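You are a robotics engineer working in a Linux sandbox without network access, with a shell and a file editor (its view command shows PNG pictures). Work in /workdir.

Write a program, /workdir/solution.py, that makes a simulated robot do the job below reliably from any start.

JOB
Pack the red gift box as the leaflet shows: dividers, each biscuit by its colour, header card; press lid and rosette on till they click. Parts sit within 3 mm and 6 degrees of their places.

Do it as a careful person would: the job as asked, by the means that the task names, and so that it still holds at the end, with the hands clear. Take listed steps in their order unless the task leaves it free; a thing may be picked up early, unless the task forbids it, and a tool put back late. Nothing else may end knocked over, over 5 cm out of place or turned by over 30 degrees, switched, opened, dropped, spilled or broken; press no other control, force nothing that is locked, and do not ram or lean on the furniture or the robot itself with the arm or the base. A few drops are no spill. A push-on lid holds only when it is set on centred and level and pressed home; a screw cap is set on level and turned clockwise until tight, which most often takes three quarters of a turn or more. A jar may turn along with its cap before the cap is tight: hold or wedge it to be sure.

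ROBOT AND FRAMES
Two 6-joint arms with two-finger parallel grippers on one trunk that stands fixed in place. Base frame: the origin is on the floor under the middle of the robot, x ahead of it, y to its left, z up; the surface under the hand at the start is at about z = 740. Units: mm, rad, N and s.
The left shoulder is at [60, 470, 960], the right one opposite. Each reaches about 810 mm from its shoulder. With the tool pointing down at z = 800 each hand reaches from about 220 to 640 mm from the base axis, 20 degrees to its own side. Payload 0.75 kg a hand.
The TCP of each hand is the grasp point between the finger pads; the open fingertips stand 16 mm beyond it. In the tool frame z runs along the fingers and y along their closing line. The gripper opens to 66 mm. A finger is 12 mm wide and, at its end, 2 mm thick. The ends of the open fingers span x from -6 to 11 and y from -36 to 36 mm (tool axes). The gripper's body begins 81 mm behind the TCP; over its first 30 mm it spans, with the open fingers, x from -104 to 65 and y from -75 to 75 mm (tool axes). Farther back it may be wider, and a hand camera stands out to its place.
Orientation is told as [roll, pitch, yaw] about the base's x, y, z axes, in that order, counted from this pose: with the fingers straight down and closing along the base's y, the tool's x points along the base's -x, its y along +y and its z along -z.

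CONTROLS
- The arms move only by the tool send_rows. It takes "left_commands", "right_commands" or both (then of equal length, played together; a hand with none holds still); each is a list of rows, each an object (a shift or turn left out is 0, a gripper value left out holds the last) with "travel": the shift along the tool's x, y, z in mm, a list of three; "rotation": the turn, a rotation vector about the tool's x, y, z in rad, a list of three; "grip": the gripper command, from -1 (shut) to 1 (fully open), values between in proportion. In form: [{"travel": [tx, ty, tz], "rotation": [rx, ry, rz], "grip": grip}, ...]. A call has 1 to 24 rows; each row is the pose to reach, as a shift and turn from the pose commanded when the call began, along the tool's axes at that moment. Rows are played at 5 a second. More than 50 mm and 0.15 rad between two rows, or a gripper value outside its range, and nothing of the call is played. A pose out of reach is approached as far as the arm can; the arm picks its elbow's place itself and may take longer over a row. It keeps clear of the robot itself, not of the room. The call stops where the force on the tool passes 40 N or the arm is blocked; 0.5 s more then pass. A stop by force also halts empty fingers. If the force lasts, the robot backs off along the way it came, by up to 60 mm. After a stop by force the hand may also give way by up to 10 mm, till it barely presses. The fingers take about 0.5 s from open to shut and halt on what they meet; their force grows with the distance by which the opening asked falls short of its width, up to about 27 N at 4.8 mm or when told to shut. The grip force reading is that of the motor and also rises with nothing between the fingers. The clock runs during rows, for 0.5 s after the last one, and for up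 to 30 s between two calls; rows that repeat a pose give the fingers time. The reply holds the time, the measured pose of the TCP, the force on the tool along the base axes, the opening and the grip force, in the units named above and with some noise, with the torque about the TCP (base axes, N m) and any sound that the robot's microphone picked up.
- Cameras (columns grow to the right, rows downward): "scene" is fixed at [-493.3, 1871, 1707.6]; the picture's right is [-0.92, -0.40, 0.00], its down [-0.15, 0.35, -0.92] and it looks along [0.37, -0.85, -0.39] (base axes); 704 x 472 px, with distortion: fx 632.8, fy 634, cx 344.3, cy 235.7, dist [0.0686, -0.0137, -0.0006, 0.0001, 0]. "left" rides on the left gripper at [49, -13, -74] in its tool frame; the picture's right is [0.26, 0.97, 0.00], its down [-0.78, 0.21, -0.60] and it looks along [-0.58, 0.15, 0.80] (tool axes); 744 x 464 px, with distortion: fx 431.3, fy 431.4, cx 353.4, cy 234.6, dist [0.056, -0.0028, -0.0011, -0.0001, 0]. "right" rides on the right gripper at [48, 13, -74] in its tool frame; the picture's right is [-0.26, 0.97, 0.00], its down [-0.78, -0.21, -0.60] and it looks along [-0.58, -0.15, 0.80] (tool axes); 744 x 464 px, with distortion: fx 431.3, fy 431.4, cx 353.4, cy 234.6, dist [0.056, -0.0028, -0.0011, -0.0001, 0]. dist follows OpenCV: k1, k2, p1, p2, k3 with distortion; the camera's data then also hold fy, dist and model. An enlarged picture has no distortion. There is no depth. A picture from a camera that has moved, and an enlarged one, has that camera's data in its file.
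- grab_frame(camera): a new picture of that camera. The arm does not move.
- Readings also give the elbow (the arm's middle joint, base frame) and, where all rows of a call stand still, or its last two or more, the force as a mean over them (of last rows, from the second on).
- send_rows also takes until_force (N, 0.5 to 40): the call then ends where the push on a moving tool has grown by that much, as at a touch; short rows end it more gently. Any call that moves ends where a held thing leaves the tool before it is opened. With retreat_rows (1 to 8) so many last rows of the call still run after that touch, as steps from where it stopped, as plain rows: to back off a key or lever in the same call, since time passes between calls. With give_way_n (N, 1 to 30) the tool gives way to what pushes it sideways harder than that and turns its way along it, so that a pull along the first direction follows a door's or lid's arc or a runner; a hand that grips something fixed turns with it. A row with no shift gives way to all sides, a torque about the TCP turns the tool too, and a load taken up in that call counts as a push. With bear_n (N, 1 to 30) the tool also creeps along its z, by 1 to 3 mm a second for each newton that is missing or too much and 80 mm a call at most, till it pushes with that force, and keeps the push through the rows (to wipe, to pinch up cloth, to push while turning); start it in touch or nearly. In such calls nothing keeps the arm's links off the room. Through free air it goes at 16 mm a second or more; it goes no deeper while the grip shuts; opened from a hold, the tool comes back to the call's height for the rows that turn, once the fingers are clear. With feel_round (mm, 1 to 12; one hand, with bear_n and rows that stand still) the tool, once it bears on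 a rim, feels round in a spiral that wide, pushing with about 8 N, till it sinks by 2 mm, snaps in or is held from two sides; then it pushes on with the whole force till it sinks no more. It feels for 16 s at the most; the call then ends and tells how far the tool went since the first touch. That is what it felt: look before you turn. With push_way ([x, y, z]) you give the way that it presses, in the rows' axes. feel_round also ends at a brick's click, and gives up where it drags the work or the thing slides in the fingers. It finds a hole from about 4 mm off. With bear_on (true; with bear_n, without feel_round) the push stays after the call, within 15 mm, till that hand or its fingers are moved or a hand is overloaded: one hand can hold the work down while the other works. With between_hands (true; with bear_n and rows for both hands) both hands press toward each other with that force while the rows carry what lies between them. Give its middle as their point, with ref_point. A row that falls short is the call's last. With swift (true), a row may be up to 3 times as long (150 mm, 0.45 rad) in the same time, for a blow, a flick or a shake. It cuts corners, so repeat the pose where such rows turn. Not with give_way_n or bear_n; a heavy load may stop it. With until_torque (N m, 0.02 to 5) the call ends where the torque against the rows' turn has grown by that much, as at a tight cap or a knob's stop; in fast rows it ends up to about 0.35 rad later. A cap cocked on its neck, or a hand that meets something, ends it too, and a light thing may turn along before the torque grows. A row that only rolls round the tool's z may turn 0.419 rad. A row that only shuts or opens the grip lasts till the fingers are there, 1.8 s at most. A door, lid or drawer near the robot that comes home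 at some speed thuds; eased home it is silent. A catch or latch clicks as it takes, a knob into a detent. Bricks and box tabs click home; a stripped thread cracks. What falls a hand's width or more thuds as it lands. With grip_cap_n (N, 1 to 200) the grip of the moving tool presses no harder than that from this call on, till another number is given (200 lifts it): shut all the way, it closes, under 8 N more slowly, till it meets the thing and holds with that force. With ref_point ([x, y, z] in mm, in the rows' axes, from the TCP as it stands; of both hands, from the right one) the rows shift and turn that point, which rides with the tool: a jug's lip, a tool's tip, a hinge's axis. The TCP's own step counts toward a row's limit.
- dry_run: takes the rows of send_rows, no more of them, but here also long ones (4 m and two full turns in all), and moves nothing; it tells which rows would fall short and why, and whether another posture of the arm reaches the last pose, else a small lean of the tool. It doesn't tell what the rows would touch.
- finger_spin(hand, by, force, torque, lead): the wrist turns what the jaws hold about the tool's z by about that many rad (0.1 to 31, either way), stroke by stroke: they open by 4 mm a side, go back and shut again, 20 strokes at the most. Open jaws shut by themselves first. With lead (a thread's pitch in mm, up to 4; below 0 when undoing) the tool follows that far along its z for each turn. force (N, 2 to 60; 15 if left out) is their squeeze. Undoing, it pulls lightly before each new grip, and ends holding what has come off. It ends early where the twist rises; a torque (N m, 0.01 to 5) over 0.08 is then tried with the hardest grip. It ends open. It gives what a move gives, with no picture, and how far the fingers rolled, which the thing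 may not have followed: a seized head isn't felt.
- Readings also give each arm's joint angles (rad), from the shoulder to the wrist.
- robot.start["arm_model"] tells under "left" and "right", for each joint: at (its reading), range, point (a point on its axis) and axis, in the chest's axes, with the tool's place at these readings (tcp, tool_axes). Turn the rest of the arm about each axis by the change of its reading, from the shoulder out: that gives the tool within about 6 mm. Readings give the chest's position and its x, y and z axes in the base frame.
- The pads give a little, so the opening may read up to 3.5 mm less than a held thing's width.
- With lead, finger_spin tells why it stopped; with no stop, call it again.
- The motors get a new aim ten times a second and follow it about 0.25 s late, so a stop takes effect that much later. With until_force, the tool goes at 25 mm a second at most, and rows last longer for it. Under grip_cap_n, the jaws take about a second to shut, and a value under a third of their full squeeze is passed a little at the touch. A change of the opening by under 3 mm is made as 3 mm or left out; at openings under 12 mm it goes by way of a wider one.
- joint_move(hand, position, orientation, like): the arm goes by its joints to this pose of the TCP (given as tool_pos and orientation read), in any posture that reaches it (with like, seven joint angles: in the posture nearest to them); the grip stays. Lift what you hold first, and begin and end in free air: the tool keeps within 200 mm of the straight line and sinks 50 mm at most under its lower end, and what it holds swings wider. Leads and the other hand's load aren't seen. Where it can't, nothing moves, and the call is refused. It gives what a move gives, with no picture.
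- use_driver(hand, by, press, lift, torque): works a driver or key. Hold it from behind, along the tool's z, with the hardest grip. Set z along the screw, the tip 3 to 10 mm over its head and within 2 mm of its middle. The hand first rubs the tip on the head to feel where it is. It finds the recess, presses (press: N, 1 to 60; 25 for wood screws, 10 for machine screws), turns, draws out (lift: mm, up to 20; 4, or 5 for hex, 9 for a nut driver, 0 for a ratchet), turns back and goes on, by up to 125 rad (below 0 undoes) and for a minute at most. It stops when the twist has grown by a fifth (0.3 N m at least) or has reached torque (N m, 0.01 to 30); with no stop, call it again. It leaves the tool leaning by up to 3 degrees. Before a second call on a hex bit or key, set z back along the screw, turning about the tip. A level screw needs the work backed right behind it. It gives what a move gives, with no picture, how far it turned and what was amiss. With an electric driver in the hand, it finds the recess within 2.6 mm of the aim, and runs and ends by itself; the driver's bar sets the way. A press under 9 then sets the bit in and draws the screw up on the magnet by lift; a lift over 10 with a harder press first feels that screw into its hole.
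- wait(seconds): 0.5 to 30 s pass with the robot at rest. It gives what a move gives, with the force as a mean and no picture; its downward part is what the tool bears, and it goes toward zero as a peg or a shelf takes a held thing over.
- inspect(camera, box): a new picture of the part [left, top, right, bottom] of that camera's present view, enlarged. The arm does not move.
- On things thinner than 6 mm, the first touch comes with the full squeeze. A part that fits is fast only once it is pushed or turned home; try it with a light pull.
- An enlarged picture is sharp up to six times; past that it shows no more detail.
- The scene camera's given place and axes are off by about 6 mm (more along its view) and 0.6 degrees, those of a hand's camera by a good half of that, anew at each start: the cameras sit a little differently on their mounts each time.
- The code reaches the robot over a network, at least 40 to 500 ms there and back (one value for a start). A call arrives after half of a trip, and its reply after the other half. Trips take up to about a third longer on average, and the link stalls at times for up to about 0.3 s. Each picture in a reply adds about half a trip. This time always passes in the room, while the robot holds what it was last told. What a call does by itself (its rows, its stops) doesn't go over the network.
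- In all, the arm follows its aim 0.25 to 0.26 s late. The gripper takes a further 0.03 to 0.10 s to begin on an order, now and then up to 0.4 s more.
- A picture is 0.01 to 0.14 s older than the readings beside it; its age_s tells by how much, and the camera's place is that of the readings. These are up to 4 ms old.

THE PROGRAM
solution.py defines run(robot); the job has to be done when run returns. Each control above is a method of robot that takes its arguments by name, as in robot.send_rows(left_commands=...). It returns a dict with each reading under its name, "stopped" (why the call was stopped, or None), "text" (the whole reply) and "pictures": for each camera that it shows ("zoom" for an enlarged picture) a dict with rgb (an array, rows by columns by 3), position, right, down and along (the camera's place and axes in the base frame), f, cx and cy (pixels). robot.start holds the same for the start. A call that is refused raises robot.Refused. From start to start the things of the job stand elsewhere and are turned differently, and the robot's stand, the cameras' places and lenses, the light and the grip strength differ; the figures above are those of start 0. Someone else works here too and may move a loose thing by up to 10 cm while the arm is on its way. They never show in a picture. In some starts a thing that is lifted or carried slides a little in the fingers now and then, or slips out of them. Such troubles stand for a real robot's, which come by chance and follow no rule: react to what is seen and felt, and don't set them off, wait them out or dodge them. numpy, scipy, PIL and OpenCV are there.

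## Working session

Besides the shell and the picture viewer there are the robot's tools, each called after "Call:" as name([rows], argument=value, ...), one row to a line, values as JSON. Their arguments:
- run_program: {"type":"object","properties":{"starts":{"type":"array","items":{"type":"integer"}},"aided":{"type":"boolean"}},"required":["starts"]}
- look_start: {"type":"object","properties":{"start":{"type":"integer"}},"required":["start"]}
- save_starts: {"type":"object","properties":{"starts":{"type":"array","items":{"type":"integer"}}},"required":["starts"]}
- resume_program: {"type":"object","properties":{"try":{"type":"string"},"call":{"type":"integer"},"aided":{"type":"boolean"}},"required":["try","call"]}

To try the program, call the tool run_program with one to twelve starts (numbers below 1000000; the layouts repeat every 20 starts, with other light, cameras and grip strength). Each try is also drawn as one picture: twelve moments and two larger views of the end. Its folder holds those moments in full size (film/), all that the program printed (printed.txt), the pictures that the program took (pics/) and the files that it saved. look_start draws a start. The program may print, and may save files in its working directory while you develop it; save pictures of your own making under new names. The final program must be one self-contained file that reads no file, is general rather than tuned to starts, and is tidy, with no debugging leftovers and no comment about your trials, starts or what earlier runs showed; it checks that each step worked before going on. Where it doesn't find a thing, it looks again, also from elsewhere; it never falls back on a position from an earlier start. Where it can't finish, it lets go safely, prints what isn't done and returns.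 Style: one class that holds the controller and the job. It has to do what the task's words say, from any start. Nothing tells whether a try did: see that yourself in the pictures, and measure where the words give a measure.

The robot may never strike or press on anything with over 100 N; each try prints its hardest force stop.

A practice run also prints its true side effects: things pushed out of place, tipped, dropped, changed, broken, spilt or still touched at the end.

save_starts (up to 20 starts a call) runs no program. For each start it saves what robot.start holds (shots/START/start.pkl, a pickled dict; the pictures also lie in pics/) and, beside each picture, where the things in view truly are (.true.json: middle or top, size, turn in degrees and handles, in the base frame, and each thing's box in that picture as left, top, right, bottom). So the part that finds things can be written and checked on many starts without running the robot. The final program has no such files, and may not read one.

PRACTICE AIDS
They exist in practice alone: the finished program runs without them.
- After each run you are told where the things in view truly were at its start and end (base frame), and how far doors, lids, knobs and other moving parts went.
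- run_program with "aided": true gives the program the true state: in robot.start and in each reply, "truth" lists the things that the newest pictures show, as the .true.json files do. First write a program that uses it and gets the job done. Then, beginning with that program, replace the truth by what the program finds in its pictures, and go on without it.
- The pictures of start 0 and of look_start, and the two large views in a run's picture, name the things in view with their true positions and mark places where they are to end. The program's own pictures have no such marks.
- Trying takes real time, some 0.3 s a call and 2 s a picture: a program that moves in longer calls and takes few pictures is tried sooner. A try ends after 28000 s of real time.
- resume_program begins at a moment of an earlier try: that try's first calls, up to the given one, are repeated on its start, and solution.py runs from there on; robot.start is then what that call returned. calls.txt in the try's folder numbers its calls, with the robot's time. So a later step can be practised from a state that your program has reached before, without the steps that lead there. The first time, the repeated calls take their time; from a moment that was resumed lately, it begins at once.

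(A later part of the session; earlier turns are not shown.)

```bash
cd /workdir && cat src/geo.py src/arm.py src/job5.py src/job4.py
```

```text
import functools
import itertools
from types import SimpleNamespace as Record

import cv2
import numpy as np
from scipy.spatial.distance import cdist
from scipy.spatial.transform import Rotation

X, Y, Z = np.eye(3)
DOWN = np.diag([-1.0, 1.0, -1.0])


# ---------------------------------------------------------------- poses

def turn(vector):
    """Rotation matrix of a rotation vector."""
    return cv2.Rodrigues(np.asarray(vector, float))[0]


def about(axis, angle):
    return turn(np.multiply(axis, angle))


def turn_vector(matrix):
    return Rotation.from_matrix(matrix[:3, :3]).as_rotvec()


def pose(place=(0, 0, 0), axes=np.eye(3)):
    result = np.eye(4)
    result[:3, :3] = axes
    result[:3, 3] = place
    return result


def twist(six):
    """Pose made of a shift and a rotation vector."""
    return pose(six[:3], turn(six[3:6]))


def six_of(frame):
    return np.r_[frame[:3, 3], turn_vector(frame)]


def small_twist(frame):
    return np.r_[frame[:3, 3], frame[2, 1], frame[0, 2], frame[1, 0]]


def inverse(frame):
    return pose(-frame[:3, 3] @ frame[:3, :3], frame[:3, :3].T)


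def carry(frame, points):
    return np.asarray(points, float) @ frame[:3, :3].T + frame[:3, 3]


def unit(vectors):
    vectors = np.asarray(vectors, float)
    return vectors / np.maximum(np.linalg.norm(vectors, axis=-1, keepdims=True), 1e-9)


def shifted(frame, shift):
    return pose(frame[:3, 3] + shift, frame[:3, :3])


def blend(first, second, share):
    """The pose that lies this share of the way from the first to the second."""
    axes = turn(share * turn_vector(second[:3, :3] @ first[:3, :3].T)) @ first[:3, :3]
    return pose(first[:3, 3] + share * (second[:3, 3] - first[:3, 3]), axes)


def difference(frame, other):
    """Shift and turn, in base axes, that take the other pose to this one."""
    return np.r_[frame[:3, 3] - other[:3, 3], turn_vector(frame[:3, :3] @ other[:3, :3].T)]


def yaw_of(frame):
    return np.arctan2(frame[1, 0] - frame[0, 1], frame[0, 0] + frame[1, 1])


def hand_axes(yaw, tilt=0.0):
    """The fingers point down, then swing forward by the tilt, away from the hand's camera."""
    return about(Z, yaw) @ about(Y, -tilt) @ DOWN


# ---------------------------------------------------------------- the arms

JOINTS = [0, 1, 3, 4, 5, 6]
WRIST_REACH = 603.0
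SPARE = 0.07
FRICTION = np.array([0.003, 0.0195, 0.0075, 0.003, 0.004, 0.004])
MOST_LEAD = FRICTION + 0.011
STICKING = np.array([0.3, 0.6, 0.3, 0.0, 0.0, 0.0])
SAG = np.array([-4.8e-5, -2.0e-5])


def read_pose(reply, name):
    axes = Rotation.from_euler("xyz", reply[name + "_orientation"]).as_matrix() @ DOWN
    return pose(reply[name + "_tool_pos"], axes)


def make_arm(start, name, first):
    """An arm's links and its state; its calibration begins at this index of the belief."""
    model = start["arm_model"][name]
    _, shoulder, _, elbow, _, wrist, _ = np.array(model["point"])
    chest = pose(start["chest position"], Rotation.from_matrix(np.transpose(start["chest axes"])).as_matrix())
    upper, outward = elbow - shoulder, unit((wrist - shoulder) * (1, 1, 0))
    lens = make_view(start["pictures"][name])
    return Record(name=name, side=np.sign(shoulder[1]), base=chest @ pose(shoulder), upper=np.linalg.norm(upper),
                  fore=np.linalg.norm(wrist - elbow), hand=np.linalg.norm(model["tcp"] - wrist),
                  bend=np.arctan2(upper @ outward, upper[2]) - model["at"][1], limits=np.array(model["range"])[JOINTS],
                  offsets=slice(first, first + 6), shift=slice(first + 6, first + 9),
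                  mounting=slice(first + 9, first + 15), flex=slice(first + 15, first + 21),
                  mount=inverse(read_pose(start, name)) @ lens.read, lens=lens,
                  lead=np.array([FRICTION, -FRICTION]), aim=None, joints=None, gap=None, load=None, held=None,
                  stopped=True, parked=False, balance=np.ones(3))


def forward(arm, joints):
    """The tool's pose as it is read at these joint angles."""
    upper, fore = joints[1] + arm.bend, joints[1] + joints[2]
    waist = about(Z, joints[0])
    axes = waist @ about(Y, fore) @ about(Z, joints[3]) @ about(Y, joints[4]) @ about(Z, joints[5])
    wrist = waist @ (arm.upper * np.array([np.sin(upper), 0, np.cos(upper)])
                     + arm.fore * np.array([np.sin(fore), 0, np.cos(fore)]))
    return arm.base @ pose(wrist + arm.hand * axes[:, 2], axes)


def backward(arm, tool, reach=np.inf):
    """The joint angles at which this pose is read, or None beyond the reach."""
    local = inverse(arm.base) @ tool
    wrist = local[:3, 3] - arm.hand * local[:3, 2]
    span = np.linalg.norm(wrist)
    if not 150 < span <= reach:
        return None
    waist, polar = np.arctan2(wrist[1], wrist[0]), np.arccos(wrist[2] / span)
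    upper = polar - np.arccos(min(1.0, (arm.upper ** 2 + span ** 2 - arm.fore ** 2) / (2 * arm.upper * span)))
    fore = polar + np.arccos(min(1.0, (arm.fore ** 2 + span ** 2 - arm.upper ** 2) / (2 * arm.fore * span)))
    rest = (about(Z, waist) @ about(Y, fore)).T @ local[:3, :3]
    return np.array([waist, upper - arm.bend, fore - upper + arm.bend, np.arctan2(rest[1, 2], rest[0, 2]),
                     np.arccos(np.clip(rest[2, 2], -1, 1)), np.arctan2(rest[2, 1], -rest[2, 0])])


def jacobian(arm, joints):
    """Shift and turn of the tool, in base axes, for each joint."""
    tool = forward(arm, joints)
    return np.column_stack([difference(forward(arm, joints + step), tool) / 1e-5 for step in 1e-5 * np.eye(6)])


def sag(arm, joints):
    """How far the command stands from a joint that rests in the middle of its friction."""
    tool = forward(arm, joints)
    radius = np.linalg.norm((tool[:3, 3] - 120 * tool[:3, 2] - arm.base[:3, 3])[:2])
    levers = np.array([radius, radius - arm.upper * np.sin(joints[1] + arm.bend)])
    return np.r_[0, SAG * levers, 0, 0, 0]


# ---------------------------------------------------------------- room for the hands

def wire(*corners, spacing=14.0):
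    """Points along the lines that join these corners."""
    corners = np.array(corners, float)
    return np.vstack([np.linspace(a, b, int(np.linalg.norm(b - a) / spacing) + 2)[:-1]
                      for a, b in zip(corners, corners[1:])] + [corners[-1:]])


def hand_points(gap):
    """Points on the fingers, the rail, the housing and the camera, in the tool's frame."""
    half = gap / 2
    side = np.vstack([wire((-1, half + 2, 16), (-7, half + 9, 0), (-29, half + 27, -48), spacing=3.0),
                      wire((9, half + 2, 16), (12, half + 9, 0), (17, half + 18, -20), (28, half + 27, -45), spacing=3.0),
                      wire((-1, half, 16), (-29, half + 3, -48)), wire((9, half, 16), (28, half + 3, -45)),
                      wire((-25, 0, -68), (-25, 77, -68), (25, 77, -68), (25, 0, -68)),
                      wire((-25, 0, -104), (-25, 77, -104), (25, 77, -104), (25, 0, -104), spacing=25.0),
                      wire((-85, 23, -85), (-108, 23, -97), (-106, 23, -135), spacing=25.0),
                      [(52, 8, -62), (52, 23, -62), (66, 8, -76), (66, 23, -76), (28, 28, -200), (-28, 28, -200)]])
    return np.vstack([side, side * (1, -1, 1)])


def arm_points(arm, joints):
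    """A few points on the hand and the forearm."""
    tool = forward(arm, joints)
    polar = joints[1] + arm.bend
    elbow = carry(arm.base, about(Z, joints[0]) @ (arm.upper * np.array([np.sin(polar), 0, np.cos(polar)])))
    hand = carry(tool, [(0, 30, 10), (0, -30, 10), (0, 45, -40), (0, -45, -40), (0, 65, -85), (0, -65, -85),
                        (0, 0, -85), (45, 0, -75), (-45, 0, -110), (-90, 0, -110), (0, 0, -145)])
    return np.vstack([hand, wire(tool[:3, 3] - arm.hand * tool[:3, 2], elbow, spacing=50.0)])


def block(frame, half, middle=(0, 0, 0)):
    return inverse(frame @ pose(middle)), np.array(half, float)


def clearance(points, blocks):
    """Least distance of the points from the blocks; below zero inside one."""
    least = np.inf
    for into, half in blocks:
        beyond = np.abs(carry(into, points)) - half
        least = min(least, np.min(np.linalg.norm(np.maximum(beyond, 0), axis=1) + np.minimum(beyond.max(1), 0)))
    return least


def crossed(eye, points, blocks, reach):
    """Whether the lines of sight to the points pass through a block, up to reach mm behind the points."""
    hit = np.zeros(len(points), bool)
    for into, half in blocks:
        start = carry(into, eye)
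        way = carry(into, points) - start + 1e-6
        near, far = np.sort([(-half - start) / way, (half - start) / way], 0)
        hit |= np.maximum(near.max(1), 0) < np.minimum(far.min(1), 1 + reach / np.linalg.norm(way, axis=1))
    return hit


def run(robot):
    GiftBoxPacker(robot).work()

    # ------------------------------------------------------------ the job

    def stopovers(self, kind):
        """Poses at which a part can go from one hand to the other: in the air for a divider, else on a bare spot."""
        if kind in FLAT:
            return [self.box() @ meeting for meeting in MEETINGS if kind in DIVIDERS]
        depth, swing = self.box()[0, 3] - 135, (0.6, 0.2, 0.9)[self.surveys % 3]
        views = [self.overlook(arm, (depth, arm.side * 60), arm.side * swing, 0.33) for arm in self.arms]
        spots = bare_spots([view for view in views if view], ((depth + 35, 0), (130, 220)), kind.half[0] + 9)
        blocks = self.obstacles()[1:]
        return [pose((*spot[:2], TABLE + kind.half[2])) for spot in spots
                if clearance(spot[None], blocks) > kind.half[0] + 15 and clearance(spot[None] + 70 * Z, blocks) > 40]

    def easiest(self, things, target, extra=0.0):
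        plan = cheapest(self.plan(thing, self.where(thing), target, self.arms) for thing in things)
        if plan:
            plan.cost += extra
        return plan

    def relay(self, things, stopover, place):
        """A plan by which one hand brings a part to the stopover, so that the other can take it to the place; or None."""
        first = self.easiest(things, stopover)
        if first is None:
            return None
        source = self.box() @ first.place
        giver = self.joints_for(first.arm, source @ first.grasp @ inverse(TIPS)) if in_air(stopover) else None
        second = self.plan(first.thing, source, self.box() @ place, [self.other(first.arm)], giver)
        if second is None:
            return None
        if in_air(stopover):
            first.meeting, first.place, first.cost = first.place, place, first.cost - first.thing.kind.offer[0][1]
        first.cost = max(first.cost, second.cost) + RELAY
        return first

    def choose(self, step):
        """The easiest plan that takes a loose part to the step's place, or on its way there; or None."""
        things = self.candidates(step)
        things = [thing for thing in things if thing.packed and np.linalg.norm((thing.pose - step.place)[:3, 3]) < 24] or things
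        plan = cheapest(self.easiest(things, self.box() @ leaned(step.place, lean), lean_cost(lean))
                        for lean in (CARD_LEANS if step.kind is CARD else [0.0]))
        if things and (plan is None or plan.cost > EASY + (step.kind is not SHORT) * RELAY):
            relays = filter(None, (self.relay(things, stopover, step.place) for stopover in self.stopovers(step.kind)))
            plan = cheapest([plan, *itertools.islice(relays, 9)])
        return plan

    def deliver(self, plan):
        """Sets the held part at the plan's place."""
        if plan.meeting is not None:
            self.hand_over(plan)
        kind = plan.thing.kind
        setting = self.insert if kind in DIVIDERS else self.tuck if kind is CARD else self.lower if kind is BISCUIT else self.press_on
        (setting if self.in_box(self.box() @ plan.place) else self.set_down)(plan.arm, plan.place)

    def attempt(self, action, *arguments):
        """Tells whether the action went well."""
        try:
            action(*arguments)
            return True
        except (RuntimeError, self.robot.Refused) as trouble:
            print(f"Trouble: {trouble}")
            return False

    def carry_out(self, plan):
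        """Tells whether the part got to the plan's place. One that cannot be set there is put back, unless it is flat."""
        thing = plan.thing
        if self.attempt(self.pick, plan) and self.attempt(self.deliver, plan):
            return True
        for tries in range(1, 5):
            self.failures.append(plan)
            self.withdraw(plan.arm, 20.0)
            if not (thing.arm and self.attempt(self.check_grip, thing.arm)):
                return False
            if tries > 2 and thing.kind not in FLAT:
                self.set_down(thing.arm, inverse(self.box()) @ plan.source)
                return False
            if self.attempt(self.deliver, plan):
                return True
        if thing.arm:
            raise RuntimeError(f"the {thing.kind.name} could not be set down")
        return False

    def accomplish(self, step):
        for _ in range(10):
            self.search()
            plan = self.choose(step)
            if plan is None:
                self.survey()
            elif self.carry_out(plan) and np.linalg.norm((plan.place - step.place)[:3, 3]) < 15:
                step.thing = plan.thing
                return
        raise RuntimeError(f"no {step.kind.name} could be brought to its place")

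    def pack(self):
        self.prepare()
        while self.surveys < 3 and not self.all_found():
            self.survey()
        biscuits = [step for step in self.steps if step.kind is BISCUIT]
        for step in self.steps:
            self.accomplish(step)
            if step is biscuits[-1]:
                for side in (1, -1):
                    self.attempt(self.centre_biscuits, [each for each in biscuits if side * each.place[1, 3] > 0])

    def let_go(self, arm):
        """Lowers what the hand holds till it touches, and opens the fingers."""
        rows = [{"travel": (-depth * self.tool(arm)[2, :3]).tolist()} for depth in np.linspace(5, 120, 24)]
        self.send(arm, rows, until_force=4)
        arm.stopped = True
        self.release(arm, arm.held.kind.opening)
        self.withdraw(arm)

    def work(self):
        """Does the job as far as it can be done, and takes the hands clear."""
        self.attempt(self.pack)
        for arm in self.arms:
            if arm.held:
                self.attempt(self.let_go, arm)
            self.attempt(self.park, arm)
        undone = [" ".join(filter(None, (step.colour, step.kind.name))) for step in self.steps if step.thing is None]
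        print("Not done: " + ", ".join(undone) if undone else "The box is packed.")
```

```bash
cd /workdir && cat src/job1.py
```

```text
# ---------------------------------------------------------------- the controller and the job

ARM_DOUBT = np.r_[0.015, 0.008, 0.01, 0.04, 0.04, 0.04, 8, 8, 4, 2.5, 2.5, 5, [0.005] * 3]
FLEX = np.r_[[0.7] * 3, [0.0025] * 3]
READING = np.r_[[0.25] * 3, [0.0007] * 3]
BOX_STATE, THING_STATE = slice(42, 45), slice(45, 51)
TIPS = pose((4.0, 0.0, 16.0))
FULL_OPENING = 66.0
HOVER = 45.0
LIFTS = (30, 0), (30, 20), (60, 0), (60, 30), (100, 0), (100, 50), (60, 100), (150, 80), (120, 200), (200, 200)
SURVEY = (-145, 60, 0), (-165, 230, 0), (-100, 320, 0.6), (-165, 400, 0), (-85, 520, 0), (95, 470, 0), (75, 240, 0)
SLIPS = sorted((np.array([along, 0, out, 0, pitch, 0]) for along in (0, 14, -14, 28, -28) for out in (0, 8)
                for pitch in (0, 0.15, -0.15, 0.3, -0.3)), key=lambda slip: np.abs(slip) @ (1, 0, 2, 0, 90, 0))[1:]
ALONG_STAND = [np.array([0, along, 0, 0, 0, 0]) for along in (14, -14, 28, -28)]
PIVOTS = [np.array([0, 0, 0, 0, pitch, 0]) for pitch in (0.07, -0.07, 0.15, -0.15)]
CORNERS = np.array(list(itertools.product((1, -1), repeat=3)))
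EASY, RELAY = 3.2, 1.0


def in_air(frame):
    return frame[2, 3] > TABLE + 90


def cheapest(plans):
    return min(filter(None, plans), key=lambda plan: plan.cost, default=None)


class GiftBoxPacker:
    """Packs the gift box. Poses are true ones in the base frame, unless they are called read."""

    def __init__(self, robot):
        self.robot = robot
        self.left, self.right = self.arms = make_arm(robot.start, "left", 0), make_arm(robot.start, "right", 21)
        self.state = np.zeros(51)
        self.doubt = np.diag(np.r_[ARM_DOUBT, FLEX, ARM_DOUBT, FLEX, 25, 25, 0.08, np.ones(6)] ** 2)
        self.box_guess = self.leaflet = self.focus = None
        self.steps, self.things, self.album, self.failures, self.lost = leaflet_steps(), [], [], [], []
        self.surveys = self.clicks = 0
        self.take(robot.start)

    # ------------------------------------------------------------ readings and belief

    def take(self, reply):
        """Notes a reply's readings. What was known of an arm's flex fades as the arm moves on."""
        for arm in self.arms:
            joints = backward(arm, read_pose(reply, arm.name))
            moved = 0.0 if arm.joints is None else np.sum(np.abs(joints - arm.joints))
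            if moved > 0.004:
                kept = np.exp(-moved)
                self.state[arm.flex] *= kept
                self.doubt[arm.flex] *= kept
                self.doubt[:, arm.flex] *= kept
                self.doubt[arm.flex, arm.flex] += np.diag((1 - kept ** 2) * FLEX ** 2 + READING ** 2)
            arm.joints, arm.gap, arm.load = joints, reply[arm.name + "_finger_gap"], reply[arm.name + "_ft_force"][2]
        sounds = reply.get("text", "").partition("heard:")[2]
        self.clicks += "snap" in sounds or "click" in sounds
        return reply

    def other(self, arm):
        return self.left if arm is self.right else self.right

    def tool(self, arm, joints=None, state=None):
        joints = arm.joints if joints is None else joints
        state = self.state if state is None else state
        return shifted(forward(arm, joints + state[arm.offsets]), state[arm.shift]) @ twist(state[arm.flex])

    def mount(self, arm, state=None):
        return arm.mount @ twist((self.state if state is None else state)[arm.mounting])

    def box(self, state=None):
        x, y, yaw = (self.state if state is None else state)[BOX_STATE]
        return self.box_guess @ pose((x, y, 0), about(Z, yaw))

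    def joints_for(self, arm, tool, spare=0.0):
        """The readings at which the tool truly has this pose, spare rad or more within the joints' limits; or None."""
        read = shifted(tool @ inverse(twist(self.state[arm.flex])), -self.state[arm.shift])
        joints = backward(arm, read, WRIST_REACH - 100 * spare)
        if joints is None:
            return None
        joints = joints - self.state[arm.offsets]
        within = np.all(np.abs(joints - arm.limits.mean(1)) < np.ptp(arm.limits, axis=1) / 2 - 0.01 - spare)
        return joints if within and joints[4] > 0.12 + spare and abs(joints[3]) < 2.1 - spare else None

    # ------------------------------------------------------------ moving

    def synchronise(self, arm):
        """Makes the commanded pose known, by commanding one outright. For free air only."""
        aim = forward(arm, arm.joints + sag(arm, arm.joints))
        angles = Rotation.from_matrix(aim[:3, :3] @ DOWN).as_euler("xyz")
        self.take(self.robot.joint_move(hand=arm.name, position=aim[:3, 3].tolist(), orientation=angles.tolist()))
        arm.aim, arm.stopped = aim, False

    def send(self, arm, rows, **options):
        """Tells whether the rows all ran. Where they did not, the commanded pose is known only roughly."""
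        reply = self.take(self.robot.send_rows(**{arm.name + "_commands": rows}, **options))
        halted = reply["stopped"] or "out of reach" in reply["text"]
        if halted:
            arm.aim, arm.stopped = forward(arm, arm.joints + sag(arm, arm.joints)), True
        return not halted

    def play(self, arm, commands):
        """Sends joint commands as rows. Tells whether they all ran."""
        aims = [arm.aim]
        for aim in (forward(arm, command) for command in commands):
            last, step = aims[-1], difference(aim, aims[-1])
            count = int(max(np.linalg.norm(step[:3]) / 48, np.linalg.norm(step[3:]) / 0.14)) + 1
            aims += [blend(last, aim, (i + 1) / count) for i in range(count)]
        for first in range(1, len(aims), 24):
            batch = aims[first:first + 24]
            steps = [inverse(arm.aim) @ aim for aim in batch]
            rows = [{"travel": step[:3, 3].tolist(), "rotation": turn_vector(step).tolist()} for step in steps]
            if not self.send(arm, rows):
                return False
            arm.aim = batch[-1]
        return True

    def follow(self, arm, waypoints, pace=30.0, free=True):
        """Moves through joint angles, pace mm a row. Each command leads its joint by the joint's friction."""
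        path = [arm.joints]
        for goal in waypoints:
            change = jacobian(arm, (path[-1] + goal) / 2) @ (goal - path[-1])
            count = max(1.1 * np.linalg.norm(change[:3]) / pace, 1.15 * np.linalg.norm(change[3:]) / 0.11,
                        np.max(np.abs(goal - path[-1])) / 0.11)
            path += list(np.linspace(path[-1], goal, int(count) + 2)[1:])
        if len(path) > 2:
            path.insert(-1, 0.2 * path[-2] + 0.8 * path[-1])
        commands, way, since = [], np.zeros(6), path[0].copy()
        for before, joints in zip(path, path[1:]):
            now = np.where(np.abs(joints - before) > 1e-4, np.sign(joints - before), way)
            since, way = np.where(now != way, before, since), now
            run = np.abs(joints - since)
            lead = np.where(way > 0, *arm.lead) * np.where(run < 5e-4, 0, 0.8 + 0.2 * np.minimum(run / 0.01, 1))
            commands.append(joints + sag(arm, joints) + lead)
        goal = path[-1]
        if not self.play(arm, commands + [commands[-1]] * 2 + [goal + sag(arm, goal) + arm.lead.mean(0)]):
            return False
        if free:
            change = np.clip(0.3 * (goal - arm.joints), -0.002, 0.002) * (run > 0.002)
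            arm.lead = np.clip(arm.lead + change * np.array([way > 0, way < 0]), -MOST_LEAD, MOST_LEAD)
        return True

    def slide(self, arm, goal, pace=15.0, free=True, rocking=()):
        """Moves the tool along a straight line. On the way the wrist may rock the fingertips to and fro by these shifts."""
        start = self.tool(arm)
        count = int(np.linalg.norm(difference(goal, start) * (1, 1, 1, 150, 150, 150)) / pace) + 1
        tools = [blend(start, goal, (i + 1) / count) for i in range(count)]
        wrist = pose(-arm.hand * Z)
        swings = [wrist @ pose(axes=turn(way * np.cross(Z, shift @ goal[:3, :3]) / arm.hand)) @ inverse(wrist)
                  for shift in rocking for way in (1, -1)]
        if swings:
            tools = [tool @ swing for tool, swing in zip(tools + [goal] * len(swings), itertools.cycle(swings))
                     for _ in range(2)] + [goal]
        path = [self.joints_for(arm, tool) for tool in tools]
        if path[-1] is None:
            raise RuntimeError(f"the {arm.name} arm cannot reach along its way")
        return self.follow(arm, [joints for joints in path if joints is not None], 15.0 if swings else 1.2 * pace, free)

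    def settle(self, arm, goal, side=0.5, height=1.5, yaw=0.004, tilt=0.015, free=True):
        """Corrects the tool's pose till it is within these bounds. Joints that stick are spared, or else pushed harder."""
        bounds, lag = np.array([side, side, height, tilt, tilt, yaw]), np.zeros(6)
        for _ in range(7):
            error = difference(goal, self.tool(arm)) / bounds
            if np.max(np.abs(error)) < 1:
                return True
            slopes = jacobian(arm, arm.joints) / bounds[:, None]
            for used in ([0, 3, 4, 5], [0, 1, 3, 4, 5], [0, 1, 2, 3, 4, 5]):
                step, part = np.zeros(6), slopes[:, used]
                step[used] = np.linalg.solve(part.T @ part + np.eye(len(used)) / 0.04 ** 2, part.T @ error)
                if np.max(np.abs(error - slopes @ step)) < 0.6:
                    break
            aim = arm.joints + step + STICKING * np.clip(lag, -0.006, 0.006) * (lag * step > 0)
            if not self.follow(arm, [aim], 10.0, free):
                return False
            lag = (aim - arm.joints) * (step != 0)
        return np.max(np.abs(difference(goal, self.tool(arm)) / bounds)) < 2

    def nudge(self, arm, point, shift):
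        """Shifts a point that rides with the tool by the waist and the wrist alone, which stick least."""
        used, slopes, step = [0, 3, 4, 5], jacobian(arm, arm.joints), np.zeros(6)
        part = (slopes[:3] + np.cross(slopes[3:].T, point - self.tool(arm)[:3, 3]).T)[:, used]
        step[used] = np.linalg.solve(part.T @ part + 40.0 ** 2 * np.eye(len(used)), part.T @ shift)
        self.follow(arm, [arm.joints + step], 2.5, free=False)

    def withdraw(self, arm, height=HOVER):
        """Takes the hand straight up, also from a touch after which its commanded pose is not known."""
        if not arm.stopped:
            goal = shifted(self.tool(arm), height * Z)
            if self.joints_for(arm, goal) is not None and self.slide(arm, goal, 10.0, free=False):
                return
        rows = [{"travel": (rise * self.tool(arm)[2, :3]).tolist()} for rise in np.linspace(0, height + 8, 7)[1:]]
        self.send(arm, rows)
        self.synchronise(arm)

    def set_opening(self, arm, gap, **options):
        rows = [{"grip": float(np.clip(2 * gap / FULL_OPENING - 1, -1, 1))}]
        if not self.send(arm, rows, **options):
            self.send(arm, rows, **options)

    def open_wide(self, arm):
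        if arm.gap < FULL_OPENING - 3:
            self.set_opening(arm, FULL_OPENING, grip_cap_n=200)

    # ------------------------------------------------------------ keeping clear

    def walls(self):
        """Blocks round the box's walls and its pocket for the card."""
        box, (half_x, half_y), wall, height = self.box(), BOX.half, BOX.wall / 2, BOX.height
        return [*(block(box, (wall, half_y, height), (side * (half_x - wall), 0, 0)) for side in (1, -1)),
                *(block(box, (half_x, wall, height), (0, side * (half_y - wall), 0)) for side in (1, -1)),
                block(box, (9, 41, BOX.pocket_top), (half_x + 9, 0, 0))]

    def obstacles(self, without=None):
        """Blocks round the table and all that is known to stand on it."""
        blocks = [block(pose(), (2000, 2000, 100), (0, 0, TABLE - 100))]
        blocks += [block(arm.base, (75, 75, 100), (0, 0, -50)) for arm in self.arms]
        blocks.append(block(self.left.base, (215, 620, 30), (-80, -470, -155)))
        if self.box_guess is not None:
            blocks += self.walls()
            if self.leaflet is None:
                blocks.append(block(self.box() @ pose((105, 0, 0), about(Y, LEAFLET.lean)), (60, 340, 200), (60, 0, 150)))
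            else:
                blocks.append(block(self.leaflet, (60, LEAFLET.half_width + 8, 200), (57, 0, 150)))
        for thing in self.things:
            if thing is not without:
                frame, half = self.where(thing), np.add(thing.kind.half, 0 if thing.packed else thing.kind.margin)
                blocks += [block(frame, (*half[:2], 4), (0, 0, -4)), block(frame, (9, 9, KNOB))] if thing.kind is LID \
                    else [block(frame, half)]
        return blocks

    def body(self, arm):
        """Points on the hand and on what it holds, in the tool's frame."""
        if arm.held is None:
            return hand_points(arm.gap)
        x, y, z = arm.held.kind.half
        rim = [wire((x, y, level), (x, -y, level), (-x, -y, level), (-x, y, level), (x, y, level)) for level in (z, -z)]
        return np.vstack([hand_points(arm.gap), carry(TIPS @ arm.held.pose, np.vstack(rim))])

    def apart(self, arm, joints, body, others=None):
        """How much room the other arm leaves at these joint angles, where it is or at the others."""
        other = self.other(arm)
        theirs = arm_points(other, other.joints if others is None else others)
        return min(cdist(arm_points(arm, joints), theirs).min() - 70,
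                   cdist(carry(self.tool(arm, joints), body), theirs).min() - 35)

    def room(self, arm, joints, body, blocks):
        return min(self.apart(arm, joints, body), clearance(carry(self.tool(arm, joints), body), blocks))

    def route(self, arm, goal):
        """Joint angles to pass on the way to the goal, so that the hand keeps clear; or None."""
        body, blocks = self.body(arm), [*self.obstacles(arm.held), block(pose(), (2000, 2000, 15), (0, 0, TABLE))]
        ends = [arm.joints, goal]
        rooms = [room - 0.3 * abs(room) - 2 for room in (self.room(arm, joints, body, blocks) for joints in ends)]
        places = [self.tool(arm, joints)[:3, 3] for joints in ends]

        @functools.cache
        def clear(first, second, margin):
            first, second = np.array(first), np.array(second)
            for joints in np.linspace(first, second, int(np.max(np.abs(second - first) * (1, 1, 1, .4, .4, .25)) / 0.03) + 2):
                place = self.tool(arm, joints)[:3, 3]
                needed = min(room + (margin - 10) / 75 * np.linalg.norm(place - end) for room, end in zip(rooms, places))
                if self.room(arm, joints, body, blocks) < min(margin, needed):
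                    return False
            return True

        def lifted(joints):
            tool = self.tool(arm, joints)
            inward = unit((arm.base[:3, 3] - tool[:3, 3]) * (1, 1, 0))
            vias = (self.joints_for(arm, shifted(tool, rise * Z + back * inward), SPARE / 2) for rise, back in LIFTS)
            return [(0, tuple(joints)), *((np.hypot(*lift), tuple(via)) for lift, via in zip(LIFTS, vias) if via is not None)]

        pairs = sorted(itertools.product(*map(lifted, ends)), key=lambda pair: pair[0][0] + pair[1][0])
        for margin, ((_, first), (_, last)) in itertools.product((25.0, 12.0), pairs):
            way = list(dict.fromkeys([tuple(arm.joints), first, last, tuple(goal)]))
            if all(clear(*leg, margin) for leg in zip(way, way[1:])):
                return np.array(way[1:] or way)
        return None

    def go(self, arm, tool):
        """Takes the tool to a pose through free air."""
        if arm.stopped:
            self.synchronise(arm)
        goal = self.joints_for(arm, tool)
        if goal is None:
            raise RuntimeError(f"the {arm.name} arm cannot reach its goal")
        way = self.route(arm, goal) if self.apart(arm, goal, self.body(arm)) > 10 else None
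        if way is None:
            self.park(self.other(arm))
            way = self.route(arm, goal)
        if way is None:
            raise RuntimeError(f"the {arm.name} arm finds no clear way")
        arm.parked = False
        if not self.follow(arm, way, 25.0 if arm.held else 32.0):
            raise RuntimeError(f"the {arm.name} arm met something on its way")

    def park(self, arm):
        if not arm.parked:
            arm.parked = True
            self.go(arm, pose((340, arm.side * 420, TABLE + 220), hand_axes(0.0)))
            arm.parked = True

    # ------------------------------------------------------------ looking

    def snap(self, arm, points=None):
        """A picture of the hand's camera; with points, enlarged on them."""
        height, width = arm.lens.rgb.shape[:2]
        frame = np.array([0, 0, width, height])
        if points is not None:
            pixels = project(arm.lens, carry(inverse(self.tool(arm) @ self.mount(arm)), points))
            low, high = (np.clip(bound, 0, frame[2:]) for bound in (pixels.min(0), pixels.max(0)))
            size = frame[2:] * np.clip(np.max((high - low + 30) / frame[2:]), 0.3, 1.0)
            corner = np.clip((low + high - size) / 2, 0, frame[2:] - size)
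            frame = np.r_[corner, corner + size]
        reply = self.robot.inspect(camera=arm.name, box=[int(value) for value in frame])
        fingers = [carry(inverse(self.mount(arm)), (FINGER + arm.gap / 2 * Y) * (1, side, 1)) for side in (1, -1)]
        view = make_view(reply["pictures"]["zoom"], arm.balance, fingers)
        view.arm, view.joints, view.gap = arm, arm.joints, arm.gap
        view.camera = self.tool(arm) @ self.mount(arm)
        return view

    def camera(self, view, state=None):
        return self.tool(view.arm, view.joints, state) @ self.mount(view.arm, state)

    def vantage(self, arm, target, distance, azimuth, slant, aside=0.45, alone=False):
        """A tool pose whose camera sees the target about this far away, towards this azimuth and this far off the vertical.

        The target appears aside of the fingers' direction by that angle. An arm that looks alone sends the other away.
        """
        body, blocks = self.body(arm), self.obstacles(arm.held)
        eye = self.mount(arm)[:3, 3]
        options = itertools.product((0, 0.25, -0.25, 0.5, -0.5, 0.9, -0.9, 1.4, -1.4), (0, 0.15, -0.15, 0.3, -0.3, 0.5, 0.7),
                                    (1, 1.15, 1.35, 1.6))
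        for swing, lean, scale in sorted(options, key=lambda o: o[0] ** 2 + 4 * o[1] ** 2 + 3 * (o[2] - 1) ** 2):
            axes = hand_axes(azimuth + swing, slant + lean - aside)
            ahead = eye * (1, 0, 1) + scale * distance * np.array([-np.sin(aside), 0, np.cos(aside)])
            tool = pose(target - axes @ ahead, axes)
            joints = self.joints_for(arm, tool, 1.5 * SPARE)
            sight_line = np.linspace(carry(tool, eye), target, 16)[:-5]
            if joints is not None and (alone or self.apart(arm, joints, body) > 30) \
                    and clearance(carry(tool, body), blocks) > 30 and clearance(sight_line, blocks) > 20:
                return tool
        return None

    def bearing(self, arm, place):
        offset = np.asarray(place)[:2] - arm.base[:2, 3]
        return np.arctan2(offset[1], offset[0])

    def loosen_box(self):
        """The box has some play between its blocks, so a touch may move it."""
        self.doubt[BOX_STATE, BOX_STATE] += np.diag(np.square((1.0, 1.0, 0.006)))

    def adopt(self, result):
        self.state, self.doubt = result.values, result.doubt
        thing, change = self.focus, twist(self.state[THING_STATE])
        if thing is not None:
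            thing.pose = change @ thing.pose if thing.arm else thing.pose @ change
        self.state[THING_STATE] = 0

    # ------------------------------------------------------------ calibration

    def calibrate_camera(self, arm):
        """Finds the camera's place on the hand from the fingers, and its colour cast from the table."""
        views = []
        for gap in (36.0, FULL_OPENING):
            self.set_opening(arm, gap)
            views.append(self.snap(arm))
        result = fit(lambda state: [(view, finger_outline(view.gap), inverse(self.mount(arm, state))) for view in views],
                     self.state, self.doubt, (12, 8, 5, 3, 1.5, 0.7))
        if result.hits[:, 0].min() < 45:
            return False
        self.adopt(result)
        self.doubt[arm.mounting, arm.mounting] += np.diag(np.r_[[0.15] * 3, [0.002] * 3] ** 2)
        arm.balance = arm.balance * white_balance(views[-1].rgb)
        return True

    def sight_box(self, view, reaches):
        """Corrects the belief by the box's outline in a picture. Tells whether it was seen."""
        result = fit(lambda state: [(view, box_outline, inverse(self.camera(view, state)) @ self.box(state))],
                     self.state, self.doubt, reaches)
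        seen = result.hits[0, 0] > max(50, 0.45 * result.expected[0, 0]) and result.strain < 60
        if seen:
            self.adopt(result)
            view.camera = self.camera(view)
        return seen

    def find_box(self):
        """Looks where the first pictures show most red, then from place to place, till the box's outline fits."""
        views = [make_view(picture) for picture in self.robot.start["pictures"].values()]
        for view in views:
            view.camera = view.read
        arm = self.right
        for place in (spot_box(views)[0][:2, 3], (450, -100), (450, 100), (450, -300), (600, 0), (300, 0)):
            for _ in range(2):
                tool = self.vantage(arm, np.r_[place, TABLE + 30], 340, 0.4, 0.5)
                if tool is None:
                    break
                self.go(arm, tool)
                view = self.snap(arm)
                self.box_guess, score = spot_box([view])
                if score > 0.45 and self.sight_box(view, (20, 12, 8, 4, 2, 1)):
                    return
                place, self.box_guess = self.box_guess[:2, 3], None
                if score < 0.1:
                    break
        raise RuntimeError("the box was not found")

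    def calibrate_arm(self, arm):
        """Finds the errors of the arm's readings by looking at the box from several sides."""
        middle = carry(self.box(), (0, 0, 30))
        seen = 0
        for swing, slant, distance in ((0, 0.5, 320), (0.9, 0.4, 270), (-0.9, 0.4, 270), (-0.4, 0.9, 260), (0.4, 0.3, 220),
                                       (0.4, 0.8, 300), (-0.5, 0.5, 320), (0, 0.6, 260)):
            tool = self.vantage(arm, middle, distance, self.bearing(arm, middle) - arm.side * swing, slant)
            if tool is not None:
                self.go(arm, tool)
                view = self.snap(arm)
                self.album.append(view)
                seen += self.sight_box(view, (25, 16, 10, 6, 3, 1.5, 1) if seen < 3 else (8, 4, 2, 1))
            if seen == 5:
                return
        if seen < 3:
            raise RuntimeError(f"the {arm.name} arm could not be calibrated")

    def prepare(self):
        for arm in self.arms:
            self.synchronise(arm)
        for arm in self.arms:
            self.park(arm)
            for yaw in (0.6, -0.6, 1.2, None):
                if self.calibrate_camera(arm):
                    break
                if yaw is None:
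                    raise RuntimeError(f"the {arm.name} camera does not show its fingers")
                self.go(arm, pose((380, arm.side * 300, TABLE + 200), hand_axes(yaw, -0.2)))
        self.find_box()
        for arm in (self.right, self.left):
            self.calibrate_arm(arm)
            arm.balance = arm.balance * white_balance(np.vstack([view.rgb for view in self.album if view.arm is arm]))
            self.park(arm)
        for view in self.album:
            view.camera = self.camera(view)
        self.leaflet = spot_leaflet(self.album, self.box())
```

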